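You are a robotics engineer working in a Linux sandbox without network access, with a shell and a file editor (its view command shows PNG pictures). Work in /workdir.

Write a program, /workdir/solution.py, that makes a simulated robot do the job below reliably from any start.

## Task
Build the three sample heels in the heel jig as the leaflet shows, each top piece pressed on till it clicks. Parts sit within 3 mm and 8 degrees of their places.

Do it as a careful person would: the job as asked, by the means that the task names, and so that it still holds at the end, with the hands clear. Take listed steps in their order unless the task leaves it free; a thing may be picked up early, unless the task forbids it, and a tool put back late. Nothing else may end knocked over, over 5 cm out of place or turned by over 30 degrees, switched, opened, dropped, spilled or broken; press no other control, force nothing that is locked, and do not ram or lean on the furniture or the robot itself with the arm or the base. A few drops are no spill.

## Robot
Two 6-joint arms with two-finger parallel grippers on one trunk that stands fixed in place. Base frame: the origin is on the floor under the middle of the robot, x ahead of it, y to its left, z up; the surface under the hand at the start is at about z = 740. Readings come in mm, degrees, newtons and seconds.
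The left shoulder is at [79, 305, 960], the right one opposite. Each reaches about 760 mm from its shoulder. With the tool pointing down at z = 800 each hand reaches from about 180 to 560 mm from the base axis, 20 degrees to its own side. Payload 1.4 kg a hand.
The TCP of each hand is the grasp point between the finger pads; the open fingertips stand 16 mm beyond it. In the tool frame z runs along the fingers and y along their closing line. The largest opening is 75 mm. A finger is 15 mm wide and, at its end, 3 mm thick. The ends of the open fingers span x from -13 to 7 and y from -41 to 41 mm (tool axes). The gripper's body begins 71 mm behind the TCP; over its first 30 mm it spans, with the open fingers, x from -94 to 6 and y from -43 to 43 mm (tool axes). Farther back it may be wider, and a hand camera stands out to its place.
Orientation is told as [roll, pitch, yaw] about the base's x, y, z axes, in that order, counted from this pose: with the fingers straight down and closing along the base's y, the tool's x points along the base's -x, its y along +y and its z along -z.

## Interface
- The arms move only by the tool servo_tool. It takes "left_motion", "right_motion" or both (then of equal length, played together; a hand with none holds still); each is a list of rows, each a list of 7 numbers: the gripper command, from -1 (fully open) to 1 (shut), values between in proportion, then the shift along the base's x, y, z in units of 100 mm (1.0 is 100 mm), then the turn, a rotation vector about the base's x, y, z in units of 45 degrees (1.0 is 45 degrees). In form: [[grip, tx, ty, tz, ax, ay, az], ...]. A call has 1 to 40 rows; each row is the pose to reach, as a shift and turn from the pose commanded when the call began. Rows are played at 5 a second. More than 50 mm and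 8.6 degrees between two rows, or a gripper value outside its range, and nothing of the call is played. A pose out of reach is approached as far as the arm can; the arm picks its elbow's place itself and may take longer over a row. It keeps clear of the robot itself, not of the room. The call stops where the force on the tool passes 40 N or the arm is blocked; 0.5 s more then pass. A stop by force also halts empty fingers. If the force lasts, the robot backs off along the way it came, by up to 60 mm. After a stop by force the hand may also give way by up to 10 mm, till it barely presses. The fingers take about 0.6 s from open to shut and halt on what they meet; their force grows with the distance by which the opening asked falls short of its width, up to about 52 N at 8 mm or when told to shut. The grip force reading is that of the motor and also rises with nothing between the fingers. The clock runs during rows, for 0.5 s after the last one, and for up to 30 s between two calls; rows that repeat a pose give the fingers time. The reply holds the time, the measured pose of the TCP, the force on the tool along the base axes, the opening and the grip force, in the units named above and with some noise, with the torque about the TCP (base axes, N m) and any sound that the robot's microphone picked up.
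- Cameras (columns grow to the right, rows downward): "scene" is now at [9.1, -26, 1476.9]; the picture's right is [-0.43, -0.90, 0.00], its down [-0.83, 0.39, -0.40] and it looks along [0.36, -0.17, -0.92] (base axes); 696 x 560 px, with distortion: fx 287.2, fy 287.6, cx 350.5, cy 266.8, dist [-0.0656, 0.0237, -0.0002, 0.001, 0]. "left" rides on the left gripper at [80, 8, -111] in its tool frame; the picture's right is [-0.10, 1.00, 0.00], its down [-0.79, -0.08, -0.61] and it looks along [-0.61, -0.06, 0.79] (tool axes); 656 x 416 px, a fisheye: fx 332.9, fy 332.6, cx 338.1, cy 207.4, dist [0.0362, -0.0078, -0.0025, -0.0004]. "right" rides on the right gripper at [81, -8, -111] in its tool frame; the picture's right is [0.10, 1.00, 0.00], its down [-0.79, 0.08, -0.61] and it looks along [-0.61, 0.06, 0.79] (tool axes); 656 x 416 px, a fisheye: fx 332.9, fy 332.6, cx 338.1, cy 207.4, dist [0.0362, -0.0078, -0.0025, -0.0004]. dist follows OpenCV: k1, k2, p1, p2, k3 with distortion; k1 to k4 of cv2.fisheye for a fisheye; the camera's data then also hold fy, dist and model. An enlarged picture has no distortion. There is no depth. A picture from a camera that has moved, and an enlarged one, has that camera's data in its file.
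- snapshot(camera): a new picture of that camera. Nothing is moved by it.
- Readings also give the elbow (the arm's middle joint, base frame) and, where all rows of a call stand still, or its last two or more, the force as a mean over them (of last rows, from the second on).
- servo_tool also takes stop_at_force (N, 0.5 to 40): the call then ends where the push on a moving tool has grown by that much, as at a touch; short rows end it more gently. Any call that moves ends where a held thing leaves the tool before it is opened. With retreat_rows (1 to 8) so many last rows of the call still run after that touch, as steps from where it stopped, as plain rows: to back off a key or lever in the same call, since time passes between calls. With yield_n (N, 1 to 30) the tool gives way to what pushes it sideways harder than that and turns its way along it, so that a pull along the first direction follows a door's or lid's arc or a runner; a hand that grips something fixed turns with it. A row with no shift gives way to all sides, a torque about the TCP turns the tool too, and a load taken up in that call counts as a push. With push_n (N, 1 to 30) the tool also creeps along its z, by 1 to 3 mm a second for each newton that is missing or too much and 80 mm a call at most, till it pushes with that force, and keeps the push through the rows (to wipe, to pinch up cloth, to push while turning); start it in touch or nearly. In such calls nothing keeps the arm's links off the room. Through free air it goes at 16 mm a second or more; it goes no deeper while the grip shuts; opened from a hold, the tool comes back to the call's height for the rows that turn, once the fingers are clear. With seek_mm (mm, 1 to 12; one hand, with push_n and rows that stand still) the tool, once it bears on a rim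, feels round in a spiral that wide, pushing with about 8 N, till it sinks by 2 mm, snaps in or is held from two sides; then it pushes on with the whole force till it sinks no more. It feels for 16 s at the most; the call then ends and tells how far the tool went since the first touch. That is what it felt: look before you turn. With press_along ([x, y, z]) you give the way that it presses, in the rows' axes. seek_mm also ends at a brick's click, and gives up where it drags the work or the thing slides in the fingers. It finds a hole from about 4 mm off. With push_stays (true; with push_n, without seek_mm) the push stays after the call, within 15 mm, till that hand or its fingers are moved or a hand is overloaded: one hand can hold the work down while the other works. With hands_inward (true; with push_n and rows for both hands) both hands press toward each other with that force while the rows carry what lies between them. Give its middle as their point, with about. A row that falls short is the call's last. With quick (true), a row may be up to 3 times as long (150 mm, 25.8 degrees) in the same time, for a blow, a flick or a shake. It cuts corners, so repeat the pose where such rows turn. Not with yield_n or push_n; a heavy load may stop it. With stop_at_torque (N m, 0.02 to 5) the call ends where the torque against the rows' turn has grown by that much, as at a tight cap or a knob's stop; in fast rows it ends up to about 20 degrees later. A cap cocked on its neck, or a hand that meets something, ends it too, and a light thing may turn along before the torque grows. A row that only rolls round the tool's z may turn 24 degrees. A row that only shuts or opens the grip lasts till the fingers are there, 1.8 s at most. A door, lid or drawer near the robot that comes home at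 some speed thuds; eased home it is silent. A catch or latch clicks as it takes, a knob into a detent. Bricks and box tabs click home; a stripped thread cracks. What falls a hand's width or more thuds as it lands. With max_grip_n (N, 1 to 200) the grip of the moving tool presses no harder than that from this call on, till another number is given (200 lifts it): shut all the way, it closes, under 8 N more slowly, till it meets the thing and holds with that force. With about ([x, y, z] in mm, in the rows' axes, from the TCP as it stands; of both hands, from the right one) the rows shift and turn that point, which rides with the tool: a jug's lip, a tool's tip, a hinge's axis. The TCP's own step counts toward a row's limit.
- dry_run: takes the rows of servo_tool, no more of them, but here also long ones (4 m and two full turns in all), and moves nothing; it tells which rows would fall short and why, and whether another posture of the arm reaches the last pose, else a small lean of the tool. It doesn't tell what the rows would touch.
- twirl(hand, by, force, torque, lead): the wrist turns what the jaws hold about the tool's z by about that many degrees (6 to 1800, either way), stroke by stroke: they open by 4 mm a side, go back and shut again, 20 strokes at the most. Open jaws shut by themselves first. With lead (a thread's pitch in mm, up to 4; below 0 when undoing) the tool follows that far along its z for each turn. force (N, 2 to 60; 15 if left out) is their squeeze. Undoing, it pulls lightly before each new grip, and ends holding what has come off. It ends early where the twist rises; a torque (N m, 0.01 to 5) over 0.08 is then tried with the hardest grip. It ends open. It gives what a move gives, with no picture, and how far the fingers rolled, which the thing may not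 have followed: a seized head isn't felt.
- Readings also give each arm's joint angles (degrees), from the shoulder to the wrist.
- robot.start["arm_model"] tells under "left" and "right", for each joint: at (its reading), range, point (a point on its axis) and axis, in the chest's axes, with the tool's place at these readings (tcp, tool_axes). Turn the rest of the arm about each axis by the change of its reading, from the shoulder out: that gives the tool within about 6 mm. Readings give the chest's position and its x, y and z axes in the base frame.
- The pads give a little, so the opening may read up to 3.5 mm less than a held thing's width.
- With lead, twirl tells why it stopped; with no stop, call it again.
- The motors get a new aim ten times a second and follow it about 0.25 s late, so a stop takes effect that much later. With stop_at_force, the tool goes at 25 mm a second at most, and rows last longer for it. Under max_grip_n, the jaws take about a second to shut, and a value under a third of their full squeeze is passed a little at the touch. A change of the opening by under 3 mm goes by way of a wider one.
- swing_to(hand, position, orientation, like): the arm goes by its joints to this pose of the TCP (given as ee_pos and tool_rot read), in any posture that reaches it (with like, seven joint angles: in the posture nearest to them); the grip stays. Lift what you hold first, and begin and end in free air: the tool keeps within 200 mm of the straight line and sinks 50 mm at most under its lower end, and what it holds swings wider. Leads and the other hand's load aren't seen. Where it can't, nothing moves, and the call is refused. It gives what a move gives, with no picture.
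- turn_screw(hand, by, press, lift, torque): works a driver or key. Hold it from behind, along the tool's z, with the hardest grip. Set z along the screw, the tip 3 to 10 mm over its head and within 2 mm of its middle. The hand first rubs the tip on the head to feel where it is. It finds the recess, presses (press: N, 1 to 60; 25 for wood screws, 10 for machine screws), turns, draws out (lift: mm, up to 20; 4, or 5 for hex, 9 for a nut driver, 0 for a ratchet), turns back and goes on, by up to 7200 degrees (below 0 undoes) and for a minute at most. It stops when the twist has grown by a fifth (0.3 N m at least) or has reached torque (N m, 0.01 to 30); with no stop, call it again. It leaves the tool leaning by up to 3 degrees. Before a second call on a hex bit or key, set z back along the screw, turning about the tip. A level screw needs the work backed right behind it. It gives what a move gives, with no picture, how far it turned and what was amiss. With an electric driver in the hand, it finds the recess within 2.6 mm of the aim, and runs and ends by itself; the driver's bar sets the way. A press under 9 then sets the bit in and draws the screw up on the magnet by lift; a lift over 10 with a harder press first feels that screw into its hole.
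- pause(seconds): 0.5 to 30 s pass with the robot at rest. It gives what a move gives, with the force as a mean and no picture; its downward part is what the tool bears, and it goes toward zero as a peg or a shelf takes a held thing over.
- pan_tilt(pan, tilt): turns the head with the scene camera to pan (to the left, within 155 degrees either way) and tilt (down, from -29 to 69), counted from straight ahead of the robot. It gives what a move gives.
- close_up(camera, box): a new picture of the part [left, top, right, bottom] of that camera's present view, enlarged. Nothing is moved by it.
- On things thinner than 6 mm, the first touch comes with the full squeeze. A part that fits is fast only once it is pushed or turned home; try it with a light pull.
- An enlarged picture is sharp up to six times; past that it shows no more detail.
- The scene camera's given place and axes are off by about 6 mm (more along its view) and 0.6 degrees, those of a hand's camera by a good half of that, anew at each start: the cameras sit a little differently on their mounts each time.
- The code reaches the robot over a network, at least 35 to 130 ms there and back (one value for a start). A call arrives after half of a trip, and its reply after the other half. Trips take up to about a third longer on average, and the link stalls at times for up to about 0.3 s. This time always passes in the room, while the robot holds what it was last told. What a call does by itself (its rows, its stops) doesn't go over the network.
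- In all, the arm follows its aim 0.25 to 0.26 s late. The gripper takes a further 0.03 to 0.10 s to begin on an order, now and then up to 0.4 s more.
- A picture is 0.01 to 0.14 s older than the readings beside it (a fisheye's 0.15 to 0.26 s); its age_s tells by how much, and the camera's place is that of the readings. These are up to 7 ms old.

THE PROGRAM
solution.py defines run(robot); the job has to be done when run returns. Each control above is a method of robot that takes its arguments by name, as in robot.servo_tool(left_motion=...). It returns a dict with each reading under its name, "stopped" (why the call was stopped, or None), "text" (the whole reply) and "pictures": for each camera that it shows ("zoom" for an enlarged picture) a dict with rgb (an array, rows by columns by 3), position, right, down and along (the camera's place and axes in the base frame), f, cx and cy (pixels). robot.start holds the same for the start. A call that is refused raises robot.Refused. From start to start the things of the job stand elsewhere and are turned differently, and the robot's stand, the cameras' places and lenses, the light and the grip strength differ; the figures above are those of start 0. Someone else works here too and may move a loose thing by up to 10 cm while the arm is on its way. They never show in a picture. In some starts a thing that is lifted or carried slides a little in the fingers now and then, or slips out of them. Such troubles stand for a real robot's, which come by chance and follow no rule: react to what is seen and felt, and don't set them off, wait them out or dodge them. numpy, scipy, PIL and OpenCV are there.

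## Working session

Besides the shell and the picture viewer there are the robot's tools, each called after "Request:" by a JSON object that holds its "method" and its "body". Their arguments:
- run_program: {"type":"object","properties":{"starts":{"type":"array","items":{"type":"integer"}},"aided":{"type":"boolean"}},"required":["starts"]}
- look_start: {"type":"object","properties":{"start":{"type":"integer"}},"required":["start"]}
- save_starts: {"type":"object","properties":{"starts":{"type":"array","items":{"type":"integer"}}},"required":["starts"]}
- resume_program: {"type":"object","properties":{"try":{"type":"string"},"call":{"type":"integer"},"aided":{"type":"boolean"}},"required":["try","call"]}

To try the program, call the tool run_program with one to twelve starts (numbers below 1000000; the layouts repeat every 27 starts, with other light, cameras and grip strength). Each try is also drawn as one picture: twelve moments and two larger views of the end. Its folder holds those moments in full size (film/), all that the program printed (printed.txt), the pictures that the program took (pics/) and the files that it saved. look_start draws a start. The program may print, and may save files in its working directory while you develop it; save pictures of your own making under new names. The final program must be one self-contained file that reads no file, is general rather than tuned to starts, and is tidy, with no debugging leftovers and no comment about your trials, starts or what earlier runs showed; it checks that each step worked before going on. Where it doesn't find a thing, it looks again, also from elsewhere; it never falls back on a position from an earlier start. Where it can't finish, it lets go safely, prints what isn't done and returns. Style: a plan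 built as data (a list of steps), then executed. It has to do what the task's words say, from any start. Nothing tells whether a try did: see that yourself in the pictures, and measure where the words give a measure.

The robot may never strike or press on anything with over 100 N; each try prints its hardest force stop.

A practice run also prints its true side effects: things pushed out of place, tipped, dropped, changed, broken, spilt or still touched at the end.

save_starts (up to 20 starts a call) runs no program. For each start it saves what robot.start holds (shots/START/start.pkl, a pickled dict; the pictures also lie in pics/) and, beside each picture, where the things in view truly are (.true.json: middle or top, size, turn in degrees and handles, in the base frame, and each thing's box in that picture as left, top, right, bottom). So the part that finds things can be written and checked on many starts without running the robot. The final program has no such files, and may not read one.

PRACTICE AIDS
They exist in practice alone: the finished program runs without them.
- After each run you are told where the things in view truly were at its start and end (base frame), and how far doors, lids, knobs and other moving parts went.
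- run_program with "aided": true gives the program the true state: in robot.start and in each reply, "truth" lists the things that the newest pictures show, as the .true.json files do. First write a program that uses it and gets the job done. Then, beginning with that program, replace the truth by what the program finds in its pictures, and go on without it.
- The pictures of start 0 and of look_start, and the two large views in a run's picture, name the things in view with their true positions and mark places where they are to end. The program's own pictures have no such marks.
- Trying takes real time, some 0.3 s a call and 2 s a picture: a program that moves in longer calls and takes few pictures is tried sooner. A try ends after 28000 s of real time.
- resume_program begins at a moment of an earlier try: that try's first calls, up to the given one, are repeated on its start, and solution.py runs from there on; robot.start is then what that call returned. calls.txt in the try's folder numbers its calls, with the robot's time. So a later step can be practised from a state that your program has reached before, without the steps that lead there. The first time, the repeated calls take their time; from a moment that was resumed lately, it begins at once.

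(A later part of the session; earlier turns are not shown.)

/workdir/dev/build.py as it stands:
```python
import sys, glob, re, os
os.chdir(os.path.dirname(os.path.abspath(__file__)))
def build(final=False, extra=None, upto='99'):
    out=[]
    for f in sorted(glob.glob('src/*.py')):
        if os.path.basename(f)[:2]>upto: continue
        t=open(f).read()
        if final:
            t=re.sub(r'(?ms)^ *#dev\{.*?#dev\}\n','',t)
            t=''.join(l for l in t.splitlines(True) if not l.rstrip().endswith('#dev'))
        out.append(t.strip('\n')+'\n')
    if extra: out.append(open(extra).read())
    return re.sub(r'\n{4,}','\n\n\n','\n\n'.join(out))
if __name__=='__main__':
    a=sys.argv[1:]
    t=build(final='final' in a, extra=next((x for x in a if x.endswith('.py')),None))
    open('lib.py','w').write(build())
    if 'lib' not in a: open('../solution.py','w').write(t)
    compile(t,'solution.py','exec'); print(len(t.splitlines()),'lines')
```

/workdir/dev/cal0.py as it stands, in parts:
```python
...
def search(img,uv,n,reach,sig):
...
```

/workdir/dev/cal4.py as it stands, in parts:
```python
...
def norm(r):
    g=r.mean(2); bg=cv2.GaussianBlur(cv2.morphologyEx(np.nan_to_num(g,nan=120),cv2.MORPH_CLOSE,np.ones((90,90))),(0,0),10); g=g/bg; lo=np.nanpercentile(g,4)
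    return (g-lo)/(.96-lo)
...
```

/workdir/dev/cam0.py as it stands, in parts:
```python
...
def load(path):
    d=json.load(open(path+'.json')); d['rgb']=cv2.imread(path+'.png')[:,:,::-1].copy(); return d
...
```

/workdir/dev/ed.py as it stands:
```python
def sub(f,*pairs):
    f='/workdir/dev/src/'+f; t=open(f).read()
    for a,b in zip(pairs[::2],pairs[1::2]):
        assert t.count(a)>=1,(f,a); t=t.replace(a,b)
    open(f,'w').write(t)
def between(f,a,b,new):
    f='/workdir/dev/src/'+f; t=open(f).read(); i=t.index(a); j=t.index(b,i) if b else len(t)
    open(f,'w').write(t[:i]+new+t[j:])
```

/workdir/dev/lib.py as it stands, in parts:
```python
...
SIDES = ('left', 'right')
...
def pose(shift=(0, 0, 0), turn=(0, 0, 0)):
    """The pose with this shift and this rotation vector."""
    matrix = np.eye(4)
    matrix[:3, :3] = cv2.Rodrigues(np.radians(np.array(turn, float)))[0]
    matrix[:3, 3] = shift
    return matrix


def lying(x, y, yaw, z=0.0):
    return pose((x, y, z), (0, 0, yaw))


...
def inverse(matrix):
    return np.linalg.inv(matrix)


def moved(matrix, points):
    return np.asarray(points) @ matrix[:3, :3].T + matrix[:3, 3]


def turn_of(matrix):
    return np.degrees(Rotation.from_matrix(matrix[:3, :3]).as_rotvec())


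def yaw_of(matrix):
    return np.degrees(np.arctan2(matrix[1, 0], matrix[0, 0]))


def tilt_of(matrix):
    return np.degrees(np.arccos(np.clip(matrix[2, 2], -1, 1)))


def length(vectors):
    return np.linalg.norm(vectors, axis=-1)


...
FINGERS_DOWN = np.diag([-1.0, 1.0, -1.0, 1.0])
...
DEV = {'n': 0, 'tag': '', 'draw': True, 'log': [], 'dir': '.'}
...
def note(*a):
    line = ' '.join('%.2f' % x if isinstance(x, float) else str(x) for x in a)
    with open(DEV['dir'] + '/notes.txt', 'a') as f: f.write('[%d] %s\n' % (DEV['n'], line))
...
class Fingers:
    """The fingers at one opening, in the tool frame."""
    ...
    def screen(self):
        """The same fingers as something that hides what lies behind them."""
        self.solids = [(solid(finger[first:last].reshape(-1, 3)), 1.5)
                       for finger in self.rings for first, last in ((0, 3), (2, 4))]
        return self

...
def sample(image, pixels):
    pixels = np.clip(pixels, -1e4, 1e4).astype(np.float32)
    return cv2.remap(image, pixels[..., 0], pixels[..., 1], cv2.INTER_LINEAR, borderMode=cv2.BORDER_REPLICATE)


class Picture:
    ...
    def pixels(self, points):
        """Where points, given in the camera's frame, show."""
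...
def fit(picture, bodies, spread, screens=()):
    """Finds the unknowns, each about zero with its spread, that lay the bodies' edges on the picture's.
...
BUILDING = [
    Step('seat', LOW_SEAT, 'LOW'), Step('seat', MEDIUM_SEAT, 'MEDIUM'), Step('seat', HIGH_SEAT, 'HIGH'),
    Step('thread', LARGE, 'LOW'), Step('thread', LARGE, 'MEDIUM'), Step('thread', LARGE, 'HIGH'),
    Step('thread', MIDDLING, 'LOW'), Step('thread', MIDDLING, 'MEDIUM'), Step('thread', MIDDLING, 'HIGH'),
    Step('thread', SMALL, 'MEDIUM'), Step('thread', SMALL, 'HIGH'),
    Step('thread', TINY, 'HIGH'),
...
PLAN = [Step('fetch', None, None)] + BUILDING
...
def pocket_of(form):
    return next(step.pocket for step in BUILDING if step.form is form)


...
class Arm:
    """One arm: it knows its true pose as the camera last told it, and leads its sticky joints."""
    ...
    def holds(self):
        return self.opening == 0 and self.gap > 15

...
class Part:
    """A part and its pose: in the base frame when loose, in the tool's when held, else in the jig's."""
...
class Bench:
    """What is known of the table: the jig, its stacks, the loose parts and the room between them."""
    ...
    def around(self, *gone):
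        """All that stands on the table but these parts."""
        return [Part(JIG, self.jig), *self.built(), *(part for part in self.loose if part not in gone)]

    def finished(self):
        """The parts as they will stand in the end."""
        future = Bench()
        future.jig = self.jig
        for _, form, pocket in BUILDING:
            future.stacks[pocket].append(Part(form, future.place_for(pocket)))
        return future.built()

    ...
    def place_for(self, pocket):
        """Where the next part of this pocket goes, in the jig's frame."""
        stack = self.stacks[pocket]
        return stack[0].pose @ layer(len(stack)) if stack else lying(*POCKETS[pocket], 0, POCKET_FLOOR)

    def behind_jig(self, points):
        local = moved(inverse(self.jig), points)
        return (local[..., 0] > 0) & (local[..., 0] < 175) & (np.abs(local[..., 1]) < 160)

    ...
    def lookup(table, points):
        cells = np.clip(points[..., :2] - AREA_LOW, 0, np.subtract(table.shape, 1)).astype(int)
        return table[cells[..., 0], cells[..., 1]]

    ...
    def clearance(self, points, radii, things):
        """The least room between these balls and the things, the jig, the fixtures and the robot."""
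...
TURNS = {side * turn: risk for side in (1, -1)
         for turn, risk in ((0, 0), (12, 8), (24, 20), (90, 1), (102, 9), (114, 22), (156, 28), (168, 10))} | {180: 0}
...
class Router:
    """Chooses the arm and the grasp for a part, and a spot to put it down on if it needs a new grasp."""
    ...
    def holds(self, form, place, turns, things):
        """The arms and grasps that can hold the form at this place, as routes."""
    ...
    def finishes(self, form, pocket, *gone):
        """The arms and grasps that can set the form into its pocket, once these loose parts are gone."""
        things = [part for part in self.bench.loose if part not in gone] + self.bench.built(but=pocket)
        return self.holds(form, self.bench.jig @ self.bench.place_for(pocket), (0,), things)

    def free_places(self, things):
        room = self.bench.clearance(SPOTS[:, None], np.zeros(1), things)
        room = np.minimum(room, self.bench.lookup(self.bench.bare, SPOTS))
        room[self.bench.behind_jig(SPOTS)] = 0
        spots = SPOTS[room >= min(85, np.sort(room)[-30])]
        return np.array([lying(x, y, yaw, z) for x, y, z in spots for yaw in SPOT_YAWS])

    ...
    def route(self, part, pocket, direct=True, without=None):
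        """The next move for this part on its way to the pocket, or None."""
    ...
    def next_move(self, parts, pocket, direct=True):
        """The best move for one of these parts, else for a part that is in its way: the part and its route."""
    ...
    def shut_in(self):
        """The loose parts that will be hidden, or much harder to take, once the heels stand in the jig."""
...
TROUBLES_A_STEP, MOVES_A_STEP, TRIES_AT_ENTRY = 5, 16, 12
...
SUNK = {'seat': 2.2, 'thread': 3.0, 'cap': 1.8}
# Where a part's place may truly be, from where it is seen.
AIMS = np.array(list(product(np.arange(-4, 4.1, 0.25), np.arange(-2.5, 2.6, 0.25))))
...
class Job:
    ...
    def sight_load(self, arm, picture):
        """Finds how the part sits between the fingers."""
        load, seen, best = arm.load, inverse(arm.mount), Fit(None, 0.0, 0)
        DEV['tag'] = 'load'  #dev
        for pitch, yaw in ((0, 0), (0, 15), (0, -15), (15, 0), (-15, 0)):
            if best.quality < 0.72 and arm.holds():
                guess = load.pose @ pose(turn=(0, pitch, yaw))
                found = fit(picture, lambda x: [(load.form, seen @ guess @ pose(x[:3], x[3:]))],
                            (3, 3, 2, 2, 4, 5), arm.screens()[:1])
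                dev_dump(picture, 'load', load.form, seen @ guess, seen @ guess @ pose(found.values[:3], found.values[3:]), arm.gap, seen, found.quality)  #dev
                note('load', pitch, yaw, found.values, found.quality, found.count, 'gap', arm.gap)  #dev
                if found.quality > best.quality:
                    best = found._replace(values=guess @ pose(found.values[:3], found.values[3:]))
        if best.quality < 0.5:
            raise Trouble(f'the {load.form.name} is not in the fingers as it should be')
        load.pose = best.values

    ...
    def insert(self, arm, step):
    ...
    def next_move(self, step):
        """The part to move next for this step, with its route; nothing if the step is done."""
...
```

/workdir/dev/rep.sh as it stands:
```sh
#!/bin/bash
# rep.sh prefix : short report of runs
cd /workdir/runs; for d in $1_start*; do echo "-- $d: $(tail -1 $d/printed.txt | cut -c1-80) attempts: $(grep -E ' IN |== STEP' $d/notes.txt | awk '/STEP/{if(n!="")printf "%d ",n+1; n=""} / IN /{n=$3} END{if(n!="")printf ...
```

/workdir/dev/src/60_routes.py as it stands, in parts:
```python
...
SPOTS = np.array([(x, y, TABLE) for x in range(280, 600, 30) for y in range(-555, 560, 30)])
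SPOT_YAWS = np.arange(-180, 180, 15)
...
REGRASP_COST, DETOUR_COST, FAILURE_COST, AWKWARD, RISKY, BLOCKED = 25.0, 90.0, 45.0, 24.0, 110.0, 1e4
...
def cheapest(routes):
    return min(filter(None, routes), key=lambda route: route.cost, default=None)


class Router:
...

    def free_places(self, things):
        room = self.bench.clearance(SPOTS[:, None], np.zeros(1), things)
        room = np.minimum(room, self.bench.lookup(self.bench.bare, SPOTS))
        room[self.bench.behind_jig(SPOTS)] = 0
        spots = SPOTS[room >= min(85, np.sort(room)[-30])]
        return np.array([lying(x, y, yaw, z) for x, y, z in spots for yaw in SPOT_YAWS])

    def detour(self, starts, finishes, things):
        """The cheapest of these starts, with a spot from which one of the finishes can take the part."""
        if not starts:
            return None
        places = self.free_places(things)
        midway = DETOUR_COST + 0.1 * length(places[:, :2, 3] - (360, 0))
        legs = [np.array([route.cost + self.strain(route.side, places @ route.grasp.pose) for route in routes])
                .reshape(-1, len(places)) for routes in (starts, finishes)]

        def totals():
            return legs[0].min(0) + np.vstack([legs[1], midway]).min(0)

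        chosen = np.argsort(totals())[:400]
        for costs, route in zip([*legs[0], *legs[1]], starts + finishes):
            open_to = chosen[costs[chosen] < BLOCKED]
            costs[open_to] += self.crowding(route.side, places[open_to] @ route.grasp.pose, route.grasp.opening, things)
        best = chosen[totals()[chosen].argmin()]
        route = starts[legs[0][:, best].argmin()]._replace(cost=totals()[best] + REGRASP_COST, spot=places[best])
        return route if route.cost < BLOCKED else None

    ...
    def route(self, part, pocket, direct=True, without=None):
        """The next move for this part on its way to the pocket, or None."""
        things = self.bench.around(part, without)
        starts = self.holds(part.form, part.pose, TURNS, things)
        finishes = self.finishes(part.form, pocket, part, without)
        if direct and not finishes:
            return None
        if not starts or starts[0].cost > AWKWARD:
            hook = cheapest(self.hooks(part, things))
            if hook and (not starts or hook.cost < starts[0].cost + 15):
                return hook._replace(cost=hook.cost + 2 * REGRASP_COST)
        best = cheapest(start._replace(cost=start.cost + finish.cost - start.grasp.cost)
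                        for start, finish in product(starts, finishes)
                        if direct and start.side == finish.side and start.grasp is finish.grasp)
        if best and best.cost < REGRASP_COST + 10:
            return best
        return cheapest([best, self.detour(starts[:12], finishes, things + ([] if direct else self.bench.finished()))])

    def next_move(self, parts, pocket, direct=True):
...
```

```bash
cd /workdir/dev; ./rep.sh 026 | cut -c1-140 | head -40; grep -E '== STEP' ../runs/026_start7/notes.txt | sed -E 's/ +/ /g' | cut -c1-130
```

```text
-- 026_start10: The three heels are built. attempts: 1 1 2 1 1 1 2 1 2 2 1 1 2 1 2
-- 026_start11: The three heels are built. attempts: 1 2 1 1 3 1 1 1 2 2 1 2 2 3 1
[126] !! NO CLICK
-- 026_start12: The three heels are built. attempts: 3 1 1 1 1 1 1 2 1 2 1 3 1 7 5
[58] LIMIT -6.83 short 0 [ 61.82 61.2 19.95 108.63 10.21 47.4 ] 13 40
[114] !! TROUBLE the tiny lift is not where it was
[149] !! NO CLICK
-- 026_start14: The three heels are built. attempts: 2 2 3 3 1 1 1 2 1 2 1 1 2 3 1
[133] !! NO CLICK
-- 026_start7: The three heels are built. attempts: 1 2 1 1 1 1 1 1 1 1 1 1 1 3 2
-- 026_start8: The three heels are built. attempts: 2 1 1 1 2 2 1 1 1 2 1 1 1 3 1
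[9] == STEP fetch None orange top piece left 180.00 10.00 [356.86 58.75] [310. 75.] 54.70 t 6.80
[12] == STEP fetch None orange top piece right 0.00 10.00 [312.49 74.79] [310. 75.] 54.70 t 11.00
[15] == STEP fetch None orange top piece left -90.00 10.00 [307.89 73.93] [310. 75.] 54.79 t 89.50
[18] == STEP fetch None orange top piece right 0.00 10.00 [309.06 75.51] [310. 75.] 53.79 t 136.20
[21] == STEP fetch None orange top piece right 0.00 10.00 [310.7 76.36] [310. 75.] 53.66 t 211.40
[24] == STEP fetch None orange top piece right 0.00 10.00 [310.58 74.06] [310. 75.] 53.90 t 249.00
[27] == STEP fetch None orange top piece right 0.00 10.00 [310.71 75.93] [310. 75.] 53.88 t 287.70
[30] == STEP fetch None orange top piece right 0.00 10.00 [311.2 71.99] [310. 75.] 53.87 t 329.60
[33] == STEP fetch None orange top piece right 0.00 10.00 [308.51 75.33] [310. 75.] 54.17 t 368.20
[36] == STEP fetch None orange top piece right 0.00 10.00 [311.82 75.41] [310. 75.] 53.93 t 406.90
[40] == STEP fetch None orange top piece right 0.00 10.00 [309.32 76.47] [310. 75.] 54.40 t 448.20
[43] == STEP fetch None orange top piece right 0.00 10.00 [310.82 78.17] [310. 75.] 53.93 t 481.10
[46] == STEP fetch None orange top piece right 0.00 10.00 [312.21 74.45] [310. 75.] 53.91 t 520.50
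[50] == STEP fetch None orange top piece right 0.00 10.00 [308.52 76.33] [310. 75.] 54.48 t 558.20
[53] == STEP fetch None orange top piece left 180.00 10.00 [310.54 72.73] [310. 75.] 53.92 t 182.40
[56] == STEP fetch None orange top piece left 180.00 10.00 [309.32 74.77] [310. 75.] 53.92 t 640.30
[59] == STEP seat LOW low heel seat left -90.00 40.00 [237.89 -75.1 ] [580. 405.] 37.04 t 674.10
[62] == STEP seat LOW low heel seat left 0.00 18.00 [579.09 402.58] False 1.20 t 703.10
[69] == STEP seat MEDIUM medium heel seat left 0.00 30.00 [ 327.95 -191.84] False 4.42 t 734.00
[76] == STEP seat HIGH high heel seat right 180.00 10.00 [ 423.95 -431.35] [ 310. -165.] 25.14 t 614.90
[79] == STEP seat HIGH high heel seat right 0.00 10.00 [ 309.07 -166.25] False 0.05 t 806.10
[86] == STEP thread LOW large lift left 0.00 18.00 [549.4 150.1] False 1.20 t 776.10
[93] == STEP thread MEDIUM large lift right 0.00 30.00 [ 581.1 -152.46] False 7.17 t 847.10
[100] == STEP thread HIGH large lift right -90.00 18.00 [267.92 194.63] [ 400. -405.] 28.38 t 920.00
[103] == STEP thread HIGH large lift right 0.00 10.00 [ 399.81 -404.89] False 0.00 t 951.40
[110] == STEP thread LOW middling lift left 0.00 18.00 [351.62 -53.41] False 1.20 t 885.40
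[117] == STEP thread MEDIUM middling lift left 180.00 10.00 [452.72 179.94] [310. -45.] 25.00 t 1021.90
[120] == STEP thread MEDIUM middling lift right 0.00 10.00 [311.51 -46.2 ] False 0.00 t 989.30
[128] == STEP thread HIGH middling lift right 0.00 0.00 [ 510.43 -488.42] False 25.32 t 1088.50
[135] == STEP thread MEDIUM small lift right 0.00 10.00 [ 291.13 -553.25] False 1.66 t 1123.80
[142] == STEP thread HIGH small lift right 0.00 30.00 [576.17 9.5 ] False 12.48 t 1158.50
[149] == STEP thread HIGH tiny lift left 180.00 10.00 [464.16 316.84] [ 310. -105.] 25.00 t 1056.90
[152] == STEP thread HIGH tiny lift right 0.00 10.00 [ 310.2 -103.27] False 0.00 t 1196.00
[161] == STEP cap LOW black top piece right 0.00 10.00 [ 276.66 -405.41] False 3.54 t 1267.00
[166] == STEP cap MEDIUM grey top piece right 0.00 18.00 [ 593.09 -325.15] False 1.34 t 1297.30
[173] == STEP cap HIGH orange top piece right 0.00 10.00 [308.63 76.09] False 0.00 t 1333.80
```

```bash
cd /workdir/dev && cat > t_plan.py <<'E'
import sys,re,glob
from lib import *
DEV['draw']=False; DEV['dir']='/tmp/f'; os.makedirs('/tmp/f',exist_ok=True)
FORMS={s.form.name:s.form for s in BUILDING}
def bench_for(d):
    jig,bare,far,parts=pickle.load(open(d+'/bench.pkl','rb')); b=Bench(); b.jig=jig; b.bare=bare.astype(np.float32); b.far_from_fixtures=far.astype(np.float32)
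    b.loose=[Part(FORMS[n],P) for n,P in parts]; return b
def job_for(b):
    job=Job.__new__(Job); job.bench=b; job.arms={}
    for s in SIDES:
        a=Arm.__new__(Arm); a.side=s; a.usual=np.zeros(6); job.arms[s]=a
    job.router=Router(b,job.arms); return job
def plan(b):
    job=job_for(b); out=[]
    for st in PLAN:
        txt=''
        for k in range(MOVES_A_STEP):
            try: m=job.next_move(st)
            except Trouble as t: txt+='FAIL(%s)'%t; return out+[txt]
            if not m: break
            q,ro=m; g=ro.grasp.pose@FINGERS_DOWN
            if q.form is not st.form: txt+='['+q.form.name[:3]+']'
            txt+='HOOK%d'%round(tilt_of(g)) if ro.hooked else '%s%d/%d'%(ro.side[0],round(yaw_of(g)),round(tilt_of(g)))
            txt+=('>' if ro.spot is not None else '')+('(%d)'%ro.cost if ro.cost>(60 if ro.spot is not None else 20) else '')
            if ro.spot is None: b.loose.remove(q); b.stacks[st.pocket].append(Part(q.form,b.place_for(st.pocket)))
            else: q.pose=ro.spot
        else: txt+='LOOP'
        out.append(txt)
    return out
if __name__=='__main__':
  for d in sys.argv[1:]:
    b=bench_for(d); t0=time.time(); out=plan(b)
    odd=[o for o in out if re.search(r'HOOK|FAIL|LOOP|\[|\(|[lr]-?(12|24|102|114|156|168)/',o)]
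    print(d[-7:],b.jig[:2,3].round(),' '.join(odd),round(time.time()-t0),flush=True)
E
python3 - <<'E'
import sys; sys.path.insert(0,'/workdir/dev')
from t_plan import *
b=bench_for('/workdir/runs/026_start7'); job=job_for(b); R=job.router
for p in R.shut_in():
    things=b.around(p); starts=R.holds(p.form,p.pose,TURNS,things); fin=R.finishes(p.form,pocket_of(p.form),p)
    print(p.form.name,p.pose[:2,3],yaw_of(p.pose),[(r.side,round(yaw_of(r.grasp.pose@FINGERS_DOWN)),round(tilt_of(r.grasp.pose@FINGERS_DOWN)),round(float(r.cost))) for r in starts[:12]],len(fin))
    r=R.route(p,pocket_of(p.form),direct=False); print(r and (r.cost,r.spot[:2,3]))
    print(np.unique(R.free_places(things+b.finished())[:,:2,3],axis=0).astype(int).tolist())
E
```

```text
large lift [ 581.1  -152.46] -53.67946259648163 [('right', 90, 25, 4), ('right', 90, 30, 4), ('right', 90, 35, 7), ('right', 90, 18, 8), ('right', 90, 40, 11), ('right', 0, 35, 11), ('right', 0, 40, 12), ('right', 102, 25, 14), ('right', 0, 30, 14), ('right', 12, 30, 16), ('right', 102, 30, 16), ('right', 12, 25, 18)] 16
None
[[310, 315], [310, 345], [310, 375], [310, 405], [310, 435], [310, 465], [340, 315], [340, 345], [340, 375], [340, 405], [340, 435], [340, 465], [370, 375], [370, 405], [370, 435], [370, 465], [400, 435], [400, 465], [430, 435], [430, 465], [460, 435], [460, 465], [490, 435], [490, 465], [490, 495], [520, 435], [520, 465], [520, 495], [550, 405], [550, 435], [550, 465], [550, 495], [580, 285], [580, 315], [580, 345], [580, 375], [580, 405], [580, 435], [580, 465], [580, 495]]
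small lift [576.17   9.5 ] 19.08283015966945 [('right', 0, 35, 6), ('right', 0, 40, 9), ('left', -90, 40, 12), ('right', 0, 30, 14), ('left', 0, 40, 14), ('left', -90, 35, 15), ('left', -90, 45, 18), ('right', 12, 35, 19), ('right', -12, 35, 21), ('left', -12, 35, 23), ('right', 12, 30, 24), ('right', 12, 40, 25)] 15
(np.float64(41.93335070714454), array([580., 495.]))
[[310, 315], [310, 345], [310, 375], [310, 405], [310, 435], [310, 465], [340, 315], [340, 345], [340, 375], [340, 405], [340, 435], [340, 465], [370, 375], [370, 405], [370, 435], [370, 465], [400, 435], [400, 465], [430, 435], [430, 465], [460, 435], [460, 465], [490, 435], [490, 465], [490, 495], [520, 435], [520, 465], [520, 495], [550, 405], [550, 435], [550, 465], [550, 495], [580, 285], [580, 315], [580, 345], [580, 375], [580, 405], [580, 435], [580, 465], [580, 495]]
```

```bash
cd /workdir/dev && python3 - <<'E'
from ed import *
between('60_routes.py','    def free_places(self, things):','        legs = [','''    def free_places(self, things):
        """The poses in which a part may be put down, and what each costs for the lack of room round it."""
        room = self.bench.clearance(SPOTS[:, None], np.zeros(1), things)
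        free = (room > 52) & (self.bench.lookup(self.bench.bare, SPOTS) > 70) & ~self.bench.behind_jig(SPOTS)
        places = np.array([lying(x, y, yaw, z) for x, y, z in SPOTS[free] for yaw in SPOT_YAWS])
        return places, np.repeat(0.03 * np.maximum(85 - room[free], 0)**2, len(SPOT_YAWS))

    def detour(self, starts, finishes, things):
        """The cheapest of these starts, with a spot from which one of the finishes can take the part."""
        places, tightness = self.free_places(things)
        if not starts or not len(places):
            return None
        midway = DETOUR_COST + 0.1 * length(places[:, :2, 3] - (360, 0))
''')
sub('60_routes.py',"return legs[0].min(0) + np.vstack","return tightness + legs[0].min(0) + np.vstack",
"""        return cheapest([best, self.detour(starts[:12], finishes, things + ([] if direct else self.bench.finished()))])
""","""        things += [] if direct else [part, *self.bench.finished()]
        return cheapest([best, self.detour(starts[:12], finishes, things)])
""")
E
python3 build.py; (python3 t_plan.py ../runs/026_start{7,8,10,11,12,14} ../runs/024_start{0,1,4} > /tmp/p1.txt &  python3 t_plan.py ../runs/025_start{9,13,2,3,5,6} ../runs/024_start17 > /tmp/p2.txt; wait); cat /tmp/p1.txt /tmp/p2.txt | cut -c1-200
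```

```text
1601 lines
_start7 [461. -94.] [lar]r90/25>[sma]r0/35> 48
_start8 [459.  55.] [lar]l90/35>[ora]l90/18> l0/0(28) l0/45(23) 55
start10 [457. -46.] [bla]r90/25>[tin]l-90/35>[lar]r0/35> 55
start11 [ 458. -146.] [hig]r0/25>[low]l0/40> l0/45(23) 52
start12 [416. -82.] [med]r180/18> l0/40(20) l0/45(20) 44
start14 [520.  55.] [bla]r0/40> 36
_start0 [518. -89.] [tin]r-90/35>[gre]HOOK55>(92)[gre]HOOK35>(77)[gre]r-90/35> HOOK50>(65)r0/45(28) 48
_start1 [514. 111.] [sma]r-90/40>[low]l-90/35> 36
_start4 [531. -38.] [hig]r180/40> HOOK60>(88)HOOK50>(65)r0/45(35) r0/18(29) 33
_start9 [509. -99.] [lar]r180/40> HOOK55>(66)l0/40>r0/10 36
start13 [522. -46.] [gre]r0/35>[ora]r0/45> HOOK50>(65)l180/35>r0/18 48
_start2 [462. -32.] [mid]l90/30> l0/18(27) 45
_start3 [467. -92.] [lar]r90/25>[ora]r90/35> r0/10(30) r0/10(24) 43
_start5 [422.  11.] [lar]r90/25>[ora]l0/25>[gre]r0/30> r0/45(26) 60
_start6 [461. -30.] [tin]r180/40>[lar]r90/30> 42
start17 [520.   5.] [ora]l180/40>[lar]HOOK50>(69)[lar]r0/45> 61
```

```bash
cd /workdir/runs; for s in 11 14; do grep -E ' IN |press|NO CLICK|TIPS|snap' 026_start$s/notes.txt | sed -E 's/ +/ /g' | grep -B7 -A5 'NO CLICK' | cut -c1-110; echo; done; grep -E ' IN |NO CLICK|TIPS|snap|STEP' 026_start12/notes.txt | sed -E 's/ +/ /g' | tail -30 | cut -c1-110
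```

```text
[121] press 0 [0.11 0.1 0.4 ] [-0. -0. 0.1] F [ 0.7 -0.4 -0.5]
[124] TIPS 0.73 [2.9 0.04 2.34]
[126] IN 0 [ 2.12 0.67 -1.99] [-0.63 0.3 -0.59] wish [0. 0.]
[126] IN 0 [ 2.12 0.67 -1.99] [-0.63 0.3 -0.59] wish [0. 0.]
[126] press 6 [-0.34 -0.44 -1.03] [-0.17 0.07 0.1 ] F [-1.6 -0.8 7.7]
[126] press 10 [-0.3 -0.23 -0.6 ] [-0.1 0. -0.02] F [ 0.4 0.6 10.4]
[126] press 15 [-0.43 -0.43 -0.7 ] [-0.1 0.1 -0.02] F [ 0.6 -0.6 16.3]
[126] !! NO CLICK
[127] IN 1 [ 0.38 -0.77 -2.19] [-1.01 1.25 -0.62] wish [0. 0.]
[127] IN 1 [ 0.38 -0.77 -2.19] [-1.01 1.25 -0.62] wish [0. 0.]
[127] TEXT ['heard: snap'] 'snap'
[127] press 6 [-0.39 -0.01 -4.32] [-0.11 0.18 0.07] F [ 0.5 -0.1 6.2]
[127] press 0 [0.32 1.24 1.61] [ 0.2 -0.1 0.03] F [ 1.6 0.6 -0.3]

[128] press 0 [ 0. -0.3 0.4] [ 0. -0. 0.] F [-3.2 -2.3 -0.5]
[131] TIPS 0.59 [ 4.28 -0.04 2.32]
[133] IN 0 [ 2.65 -1.8 -2.11] [ 0.33 -0.49 0.62] wish [0. 0.]
[133] IN 0 [ 2.65 -1.8 -2.11] [ 0.33 -0.49 0.62] wish [0. 0.]
[133] press 6 [-0.7 0.07 -0.66] [0.07 0.13 0. ] F [ 1.7 -0.5 8.8]
[133] press 10 [-0.43 -0.14 -1.1 ] [ 0.19 0.1 -0.05] F [-3.4 1.2 11.5]
[133] press 15 [-0.66 0.83 -1.1 ] [ 0.1 0.2 -0.07] F [-1.6 -0.2 16.9]
[133] !! NO CLICK
[134] IN 1 [-0.23 0.06 -4.7 ] [0.72 0.65 0.31] wish [0. 0.]
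[134] IN 1 [-0.23 0.06 -4.7 ] [0.72 0.65 0.31] wish [0. 0.]
[134] TEXT ['heard: snap'] 'snap'
[134] press 6 [-0.38 0.01 -2.03] [0.03 0.13 0. ] F [-2.8 0.3 5.8]
[134] press 0 [ 1.06 -1.05 1.92] [-0.2 -0.3 -0.05] F [0.1 0.2 0.3]

[145] IN 0 [ 3.47 2.7 -0.73] [-0.6 -1.01 0.25] wish [0. 0.]
[145] IN 0 [ 3.47 2.7 -0.73] [-0.6 -1.01 0.25] wish [0. 0.]
[146] IN 1 [-1.23 -1.48 -1.15] [-1.6 -0.18 0.52] wish [0. 0.]
[146] IN 1 [-1.23 -1.48 -1.15] [-1.6 -0.18 0.52] wish [0. 0.]
[147] IN 2 [ 1.24 0.47 -0.65] [-1. -0.64 -0.24] wish [0. 0.]
[148] IN 2 [ 1.74 0.3 -1.73] [-1.03 -0.98 -0.23] wish [0. 0.]
[149] IN 3 [ 2.2 0.79 -2.14] [-0.99 -1.41 -0.46] wish [0. 0.]
[149] IN 3 [ 2.2 0.79 -2.14] [-0.99 -1.41 -0.46] wish [0. 0.]
[149] !! NO CLICK
[150] IN 4 [-3.48 -2.35 -1. ] [-1.59 0.25 -0.61] wish [0. 0.]
[150] IN 4 [-3.48 -2.35 -1. ] [-1.59 0.25 -0.61] wish [0. 0.]
[151] IN 5 [ 0.94 -0.05 -0.59] [-0.82 -0.66 -1.28] wish [0. 0.]
[152] IN 5 [ 0.72 0.04 -0.44] [-0.73 -0.38 -1.23] wish [0. 0.]
[153] IN 6 [-1.16 -0.28 -3.49] [-0.3 0.46 -1.15] wish [-0.25 0. ]
[153] IN 6 [-1.16 -0.28 -3.49] [-0.3 0.46 -1.15] wish [-0.25 0. ]
[153] TEXT ['heard: snap'] 'snap'
[153] == STEP cap HIGH orange top piece left 180.00 10.00 [527.99 312.3 ] [310. 165.] 26.61 t 868.00
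[156] == STEP cap HIGH orange top piece right 0.00 18.00 [308.24 167.13] False 1.74 t 931.00
[159] TIPS 0.75 [ 3.22 -0.02 2.57]
[161] IN 0 [ 3.5 0. -0.06] [ 0.09 -0.08 0.23] wish [0. 0.]
[161] IN 0 [ 3.5 0. -0.06] [ 0.09 -0.08 0.23] wish [0. 0.]
[162] IN 1 [ 0.89 -0.3 -0.24] [0.11 0.51 0.17] wish [0. 0.]
[163] IN 1 [ 1.07 -0.16 -0.33] [0.01 0.5 0.12] wish [0. 0.]
[164] IN 2 [-1.07 -1.47 -0.23] [-0.17 0.89 0.14] wish [0. 0.]
[164] IN 2 [-1.07 -1.47 -0.23] [-0.17 0.89 0.14] wish [0. 0.]
[165] IN 3 [ 1.06 0.37 -0.19] [0.31 0.43 0.14] wish [0. 0.]
[166] IN 3 [ 1.39 0.39 -0.51] [0.24 0.32 0.04] wish [0. 0.]
[166] TEXT ['heard: snap'] 'snap'
[167] IN 4 [-0.56 0.12 -5.25] [-0.2 0.75 0.07] wish [-0.25 0. ]
[167] IN 4 [-0.56 0.12 -5.25] [-0.2 0.75 0.07] wish [-0.25 0. ]
```

```bash
cd /workdir/dev && cat > t_dump.py <<'E'
import sys,glob,json
from lib import *
DEV['draw']=False; DEV['dir']='/tmp/f'; os.makedirs('/tmp/f',exist_ok=True)
FORMS={s.form.name:s.form for s in BUILDING}
def entries(d):
    zs=sorted(glob.glob(d+'/pics/*_zoom.png'),key=lambda f:int(os.path.basename(f).split('_')[0])); f=open(d+'/dump.pkl','rb')
    while True:
        try: e=pickle.load(f)
        except EOFError: return
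        yield (zs[e[0]-1],*e[1:])
def load_pic(f):
    j=json.load(open(f[:-3]+'json')); j['rgb']=cv2.imread(f)[:,:,::-1]; return Picture(j)
E
cat > t_groove.py <<'E'
from t_dump import *
ims=[]
for name in ('black top piece','grey top piece','orange top piece'):
    form=FORMS[name]; tops=[];sides=[]
    for d in glob.glob('../runs/026_start*'):
        for f,n,tag,nm,prior,P,gap,seen,q in entries(d):
            eye=inverse(P)[:3,3]
            if nm==name and tag=='sight' and q>0.97 and eye[0]<-60 and length(eye)<165:
                p=load_pic(f); x,y=np.meshgrid(np.arange(-26,32,.1),np.arange(-26,26,.1),indexing='ij')
                tops.append(sample(p.image,p.pixels(moved(P,np.dstack([x,y,0*x+form.height])))))
                z,y=np.meshgrid(np.arange(11,-2,-.1),np.arange(-26,26,.1),indexing='ij')
                sides.append(sample(p.image,p.pixels(moved(P,np.dstack([0*z-form.back,y,z])))))
    t=np.mean(tops,0); s=np.mean(sides,0); print(name,len(tops),'back',form.back,'hub',form.hub,'r',form.radius)
    g=t[:,200:320].mean((1,2)); xs=np.arange(-26,32,.1); d=np.gradient(g)
    print(' dark',[round(xs[i],1) for i in range(15,len(g)-15) if g[i]==g[i-15:i+15].min() and g[i]<np.median(g[i-15:i+15])*.96])
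    print(' fall',[(round(xs[i],1),round(float(d[i]*10))) for i in range(15,len(g)-15) if d[i]==d[i-15:i+15].min() and d[i]<-.25])
    print(' rise',[(round(xs[i],1),round(float(d[i]*10))) for i in range(15,len(g)-15) if d[i]==d[i-15:i+15].max() and d[i]>.25])
    im=np.vstack([t[::-1],s]); ims.append(np.clip(im*130/im[200:400,200:320].mean(),0,255))
cv2.imwrite('/tmp/s.png',np.hstack(ims)[:,:,::-1])
E
python3 t_groove.py 2>&1 | sed 's/np.float64//g'
```

```text
numpy/_core/fromnumeric.py:3860: RuntimeWarning: Mean of empty slice.
  return _methods._mean(a, axis=axis, dtype=dtype,
numpy/_core/_methods.py:144: RuntimeWarning: invalid value encountered in scalar divide
  ret = ret.dtype.type(ret / rcount)
black top piece 8 back 21.84 hub 6.155 r 22.585
 dark [(-16.9), (-11.9), (-6.9), (-1.9), (3.2), (8.2), (13.2), (18.2)]
 fall [((-23.7), -7), ((-21.4), -4), ((-17.1), -27), ((-14.4), -4), ((-12.1), -27), ((-9.4), -3), ((-7.1), -25), ((-2.1), -25), ((2.9), -25), ((7.9), -27), ((12.9), -30), ((17.9), -33)]
 rise [((-24.1), 8), ((-21.9), 34), ((-16.6), 24), ((-11.6), 24), ((-6.6), 23), ((-1.6), 22), ((3.4), 20), ((8.5), 21), ((13.5), 21), ((18.5), 22), ((28.5), 59)]
grey top piece 0 back 21.12 hub 5.54 r 20.78
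Traceback (most recent call last):
  File "/workdir/dev/t_groove.py", line 14, in <module>
    g=t[:,200:320].mean((1,2)); xs=np.arange(-26,32,.1); d=np.gradient(g)
      ~^^^^^^^^^^^
IndexError: invalid index to scalar variable.
```

View /tmp/s.png

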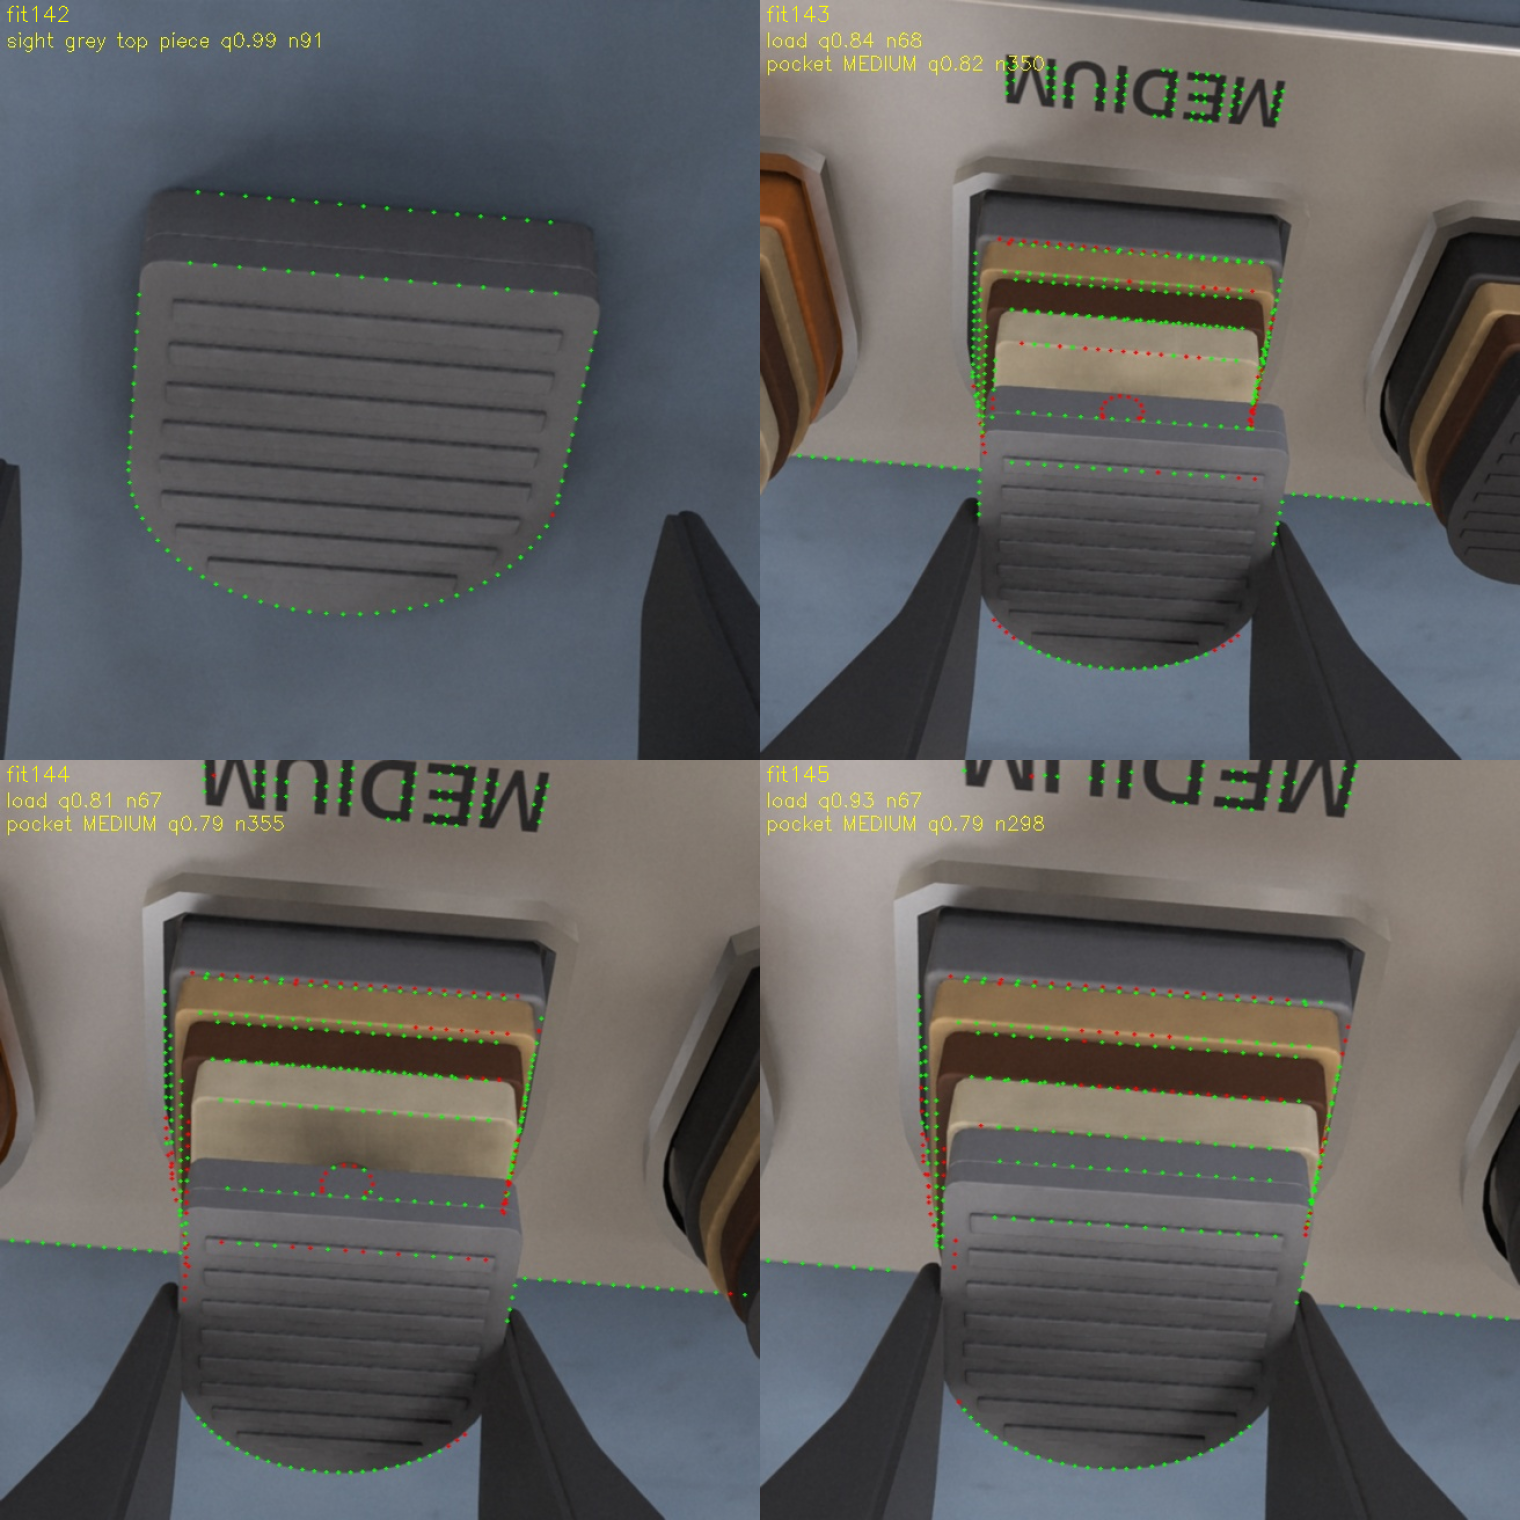

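```bash
cd /workdir/dev && cat > t_load.py <<'E'
from t_dump import *
rng=np.random.default_rng(int(sys.argv[1])); R={}
for d in sys.argv[2:]:
    last=None
    for f,n,tag,nm,prior,P,gap,seen,q in entries(d):
        first=tag=='load' and last!='load'; last=tag
        if not first or q<0.85: continue
        form=FORMS[nm]; p=load_pic(f); fs=[(Fingers(gap).screen(),seen)]
        for k in range(3):
            guess=P@pose(rng.normal(0,1,3)*(1.8,.4,1.0),rng.normal(0,1,3)*(.5,1.5,2))
            r=fit(p,lambda x:[(form,guess@pose(x[:3],x[3:]))],(3,3,2,2,4,5),fs)
            e=inverse(P)@guess@pose(r.values[:3],r.values[3:]); err=length(e[:3,3])
            R.setdefault(nm.split()[-1],[]).append(err)
            if err>1.6: print(d[-7:],n,nm,'q0 %.2f q %.2f'%(q,r.quality),e[:3,3],turn_of(e),'from',(inverse(P)@guess)[:3,3])
for k,v in R.items(): print(k,len(v),np.percentile(v,[50,90,100]))
E
(python3 t_load.py 0 ../runs/026_start{7,8,10} > /tmp/a.txt & python3 t_load.py 0 ../runs/026_start{11,12,14} > /tmp/b.txt; wait); cat /tmp/a.txt /tmp/b.txt | cut -c1-150
```

```text
_start7 12 orange top piece q0 1.00 q 0.80 [-1.03  0.42 -2.44] [ 0.89 -2.31 -2.11] from [-4.19 -0.09 -1.25]
_start7 21 orange top piece q0 1.00 q 0.83 [-2.72 -0.41  1.53] [ 0.39 -2.25  0.27] from [-2.32  0.16  0.43]
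_start7 33 orange top piece q0 1.00 q 0.91 [-2.52 -0.36  1.29] [ 0.31 -2.43  0.17] from [-2.56  0.1  -0.57]
_start7 40 orange top piece q0 1.00 q 0.74 [ 1.63  0.25 -0.77] [-0.38  1.97  0.33] from [2.97 0.37 1.07]
_start7 53 orange top piece q0 1.00 q 0.71 [ 2.68 -0.27  1.06] [-0.41  1.92 -0.31] from [ 2.33 -0.14  0.85]
_start8 137 grey top piece q0 0.95 q 0.96 [-1.59  0.47  0.3 ] [-0.1   0.24 -0.29] from [-2.24  0.62  1.09]
start10 132 grey top piece q0 0.98 q 0.79 [ 1.14 -0.33  2.7 ] [0.28 1.54 2.62] from [ 3.6  -0.23  0.91]
piece 87 [0.02 1.17 3.14]
seat 42 [0.02 0.05 0.07]
lift 117 [0.02 0.04 0.1 ]
seat 33 [0.02 0.07 0.09]
lift 111 [0.02 0.06 0.14]
piece 48 [0.02 0.08 1.53]
```

```bash
cd /workdir/dev && python3 - <<'E'
from ed import *
sub('70_job.py',"""        for pitch, yaw in ((0, 0), (0, 15), (0, -15), (15, 0), (-15, 0)):
            if best.quality < 0.72 and arm.holds():
                guess = load.pose @ pose(turn=(0, pitch, yaw))
""","""        for shift, pitch, yaw, good_enough in SLIPS:
            if best.quality < good_enough and arm.holds():
                guess = load.pose @ pose((shift, 0, 0), (0, pitch, yaw))
""","note('load', pitch, yaw,","note('load', shift, pitch, yaw,",
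"# Where a part's place may","""# How a part may have slid in the fingers (x, pitch, yaw); each is tried unless a fit so good has been found.
SLIPS = [(0, 0, 0, 1), (3, 0, 0, 0.96), (-3, 0, 0, 0.96),
         (0, 0, 15, 0.72), (0, 0, -15, 0.72), (0, 15, 0, 0.72), (0, -15, 0, 0.72)]
# Where a part's place may""")
E
python3 build.py; cat > t_load.py <<'E'
from t_dump import *
import lib
lib.dev_dump=lambda *a:0
rng=np.random.default_rng(int(sys.argv[1])); R={}
class A:
    def holds(s): return True
    def screens(s): return [(Fingers(s.gap).screen(),inverse(s.mount))]
for d in sys.argv[2:]:
    last=None
    for f,n,tag,nm,prior,P,gap,seen,q in entries(d):
        first=tag=='load' and last!='load'; last=tag
        if not first or q<0.85 or 'top' not in nm: continue
        form=FORMS[nm]; p=load_pic(f); a=A(); a.gap=gap; a.mount=inverse(seen)
        for k in range(6):
            guess=P@pose(rng.normal(0,1,3)*(2.5,.4,1.2),rng.normal(0,1,3)*(.5,2,2)); a.load=Part(form,a.mount@guess)
            Job.sight_load(None,a,p)
            e=inverse(P)@seen@a.load.pose; err=length(e[:3,3])
            R.setdefault(nm.split()[-1],[]).append(err)
            if err>1.0: print(d[-7:],n,nm,'q0 %.2f'%q,e[:3,3],turn_of(e),'from',(inverse(P)@guess)[:3,3])
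for k,v in R.items(): print(k,len(v),np.percentile(v,[50,90,100]))
E
(python3 t_load.py 0 ../runs/026_start{7,8} > /tmp/a.txt & python3 t_load.py 0 ../runs/026_start{10,11,12,14} > /tmp/b.txt; wait); cat /tmp/a.txt /tmp/b.txt | cut -c1-150
```

```text
1604 lines
_start7 12 orange top piece q0 1.00 [-2.61 -0.01 -5.97] [-1.13 -5.13  1.46] from [-5.81 -0.09 -1.5 ]
_start7 15 orange top piece q0 1.00 [ 4.92  0.27 -2.92] [0.73 3.83 2.76] from [3.36 0.31 0.32]
_start7 30 orange top piece q0 1.00 [-1.18 -0.02  0.06] [-0.38 -3.63 -0.17] from [-3.14 -0.47 -2.12]
_start7 30 orange top piece q0 1.00 [1.33 0.1  0.05] [0.11 4.03 0.87] from [ 3.24 -0.14  1.03]
_start7 46 orange top piece q0 1.00 [-1.82  0.32  1.04] [ 0.52 -1.61 -6.29] from [-0.96  0.06  0.06]
_start7 53 orange top piece q0 1.00 [-1.12 -0.02  0.11] [-0.36 -3.23 -0.2 ] from [ 0.4   0.56 -0.47]
_start7 53 orange top piece q0 1.00 [-1.32 -0.04  0.18] [-0.48 -3.58 -0.21] from [-3.35  0.14  1.55]
piece 144 [0.02 0.11 6.52]
start10 140 orange top piece q0 1.00 [-0.61  0.03 -0.79] [0.02 3.16 0.04] from [4.12 0.37 1.28]
start10 140 orange top piece q0 1.00 [-2.15  0.04 -0.29] [-0.23 -3.91 -0.35] from [ 1.53 -0.06 -1.77]
start11 124 black top piece q0 0.99 [-1.48 -0.05  0.26] [-0.32 -3.04 -0.24] from [-3.14 -0.47 -2.12]
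start14 13 black top piece q0 0.91 [-0.97  0.05 -0.55] [0.07 2.49 0.18] from [-0.49 -0.14  0.09]
start14 145 orange top piece q0 1.00 [-1.73  0.28  0.67] [-0.27  0.45 -0.42] from [-3.66  0.34  2.22]
start14 145 orange top piece q0 1.00 [ 2.92 -0.02  1.63] [-0.09  6.74  0.12] from [1.17 0.21 1.65]
piece 126 [0.03 0.12 3.35]
```

```bash
cd /workdir/runs && grep -h '' */printed.txt 2>/dev/null | grep -c Trouble; grep -H Trouble */printed.txt | sed -E 's#/printed.txt:Trouble: the##; s/ (low|medium|high) heel| (large|middling|small|tiny)| (black|grey|orange)//' | sort | uniq -c | grep -vE 'did not go in|not where it was|does not reach' | cut -c1-150; echo; grep -h TEXT */notes.txt | sed -E 's/^\[[0-9]+\] +//; s/[0-9.]+/N/g' | cut -c1-170 | sort | uniq -c | sort -rn | head -20; python3 - <<'E'
import glob,re,numpy as np
for f in sorted(glob.glob('/workdir/runs/02[456]_start*/notes.txt')):
    out=[]
    for l in open(f):
        m=re.search(r'\[(\d+)\] load 0 0 \[(.*)\] (\S+)',l)
        if m:
            v=np.array(m[2].split(),float)
            if np.linalg.norm(v[:2])>3.2 or np.linalg.norm(v[3:])>5: out.append('%s:%s'%(m[1],v.round().astype(int).tolist()))
    if out: print(f[14:26],*out)
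E
```

```text
68
      1 018_start3 right arm was stopped (stopped in row 11 (right hand): the force on the tool passed its limit at 41 N (the readings are from after 
      1 018_start3 right arm was stopped (stopped in row 2 (right hand): the force on the tool passed its limit at 40 N (the readings are from after t
      1 018_start3 right arm was stopped (stopped in row 4 (right hand): the arm was blocked; the commanded pose is now the measured one).
      1 018_start3 top piece does not lie in its place.
      1 018_start3 top piece is held too low.
      2 019_start0 fingers did not close on the top piece.
      1 019_start0 seat is held too low.
      2 019_start0 top piece is out of reach.
      1 019_start12 seat is held too low.
      4 019_start4 fingers did not close on the lift.
      1 019_start4 fingers did not close on the seat.
      1 019_start4 left arm was stopped (out of reach).
      1 019_start4 lift is held too low.
      2 019_start4 seat is held too low.
      1 019_start5 right arm was stopped (stopped in row 9 (right hand): the held thing left the tool; the commanded pose is now the measured one).
      1 019_start5 seat is held too low.
      1 023_start1/printed.txt:    raise Trouble(f'the {self.side} arm was stopped ({self.reply["stopped"].split(";")[0]})')
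      1 023_start1/printed.txt:    raise Trouble(f'there is no free spot for the {form.name}')
      1 023_start1/printed.txt:<run_path>.Trouble: the left arm was stopped (stopped in row 20 (left hand): the force on the tool passed its limit at 
      1 023_start1/printed.txt:<run_path>.Trouble: there is no free spot for the seat
      1 024_start1 fingers did not get down to the lift.
      1 025_start5 top piece does not lie in its place.
      1 025_start5 top piece is held too low.
      1 025_start6 top piece does not lie in its place.

    263 TEXT None ['stops so far: N, the hardest at N N']
     56 TEXT ['heard: snap'] 'snap'
      3 TEXT None t: N |  N , tilt: [N, N] | stops so far: N, the hardest at N N
      3 TEXT None t: N |  N , tilt: [N, N]
      2 TEXT ['stopped in row N (right hand): the held thing left the tool; the commanded pose is now the measured one'] None
      2 TEXT ['stopped in row N (left hand): the force on the tool passed its limit at N N (the readings are from after the stop); the commanded pose is now the measured one'] No
      2 TEXT ["right hand out of reach, approached as far as the arm can: row N (row N: the arm would meet the robot's body; short by N mm and N degrees)"] None
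      2 TEXT None ['stops so far: N']
      2 TEXT None ['heard: snap', 'stops so far: N, the hardest at N N']
      2 TEXT None ["right joints allow a turn about the tool's z of: [N, -N]"]
      1 TEXT stopped in row N (right hand): the force on the tool passed its limit at N N (the readings are from after the stop); the commanded pose is now the measured one t: N 
      1 TEXT stopped in row N (right hand): the force on the tool passed its limit at N N (the readings are from after the stop); the commanded pose is now the measured one ['sto
      1 TEXT stopped in row N (right hand): the force on the tool passed its limit at N N (the readings are from after the stop); the commanded pose is now the measured one ['hea
      1 TEXT stopped in row N (right hand): the arm was blocked; the commanded pose is now the measured one ['stops so far: N', 'stopped in row N (right hand): the arm was blocke
      1 TEXT ['heard: thud'] 'thud'
      1 TEXT ["left hand out of reach, approached as far as the arm can: row N (row N: the arm can't take that pose from this posture; short by N mm and N degrees)"] None
      1 TEXT None ['heard: thud, thud, thud', 'stops so far: N, the hardest at N N']
      1 TEXT None ['heard: snap']
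      1 TEXT None ['heard: pop', 'stops so far: N, the hardest at N N']
      1 TEXT None ["right joints allow a turn about the tool's z of: [N, N]"]
024_start1/n 16:[-4, 0, -2, 0, 0, -1] 88:[-3, 0, 0, 1, 0, -1]
024_start13/ 133:[3, 0, 1, 1, -1, 0] 144:[-4, 0, 1, 1, 1, -1] 181:[-6, -1, 2, 0, 1, -2]
024_start4/n 121:[0, -3, -1, -1, 0, 0]
025_start13/ 21:[-4, 0, 0, 0, 1, 0]
025_start2/n 146:[-4, 0, 0, 0, 1, -2]
025_start3/n 12:[0, -4, -1, -1, 0, -1]
026_start10/ 140:[-3, 0, 0, 0, 1, 0]
026_start7/n 113:[-4, 0, 0, -1, 1, 1]
026_start8/n 12:[0, -4, 0, -1, 0, -1]
```

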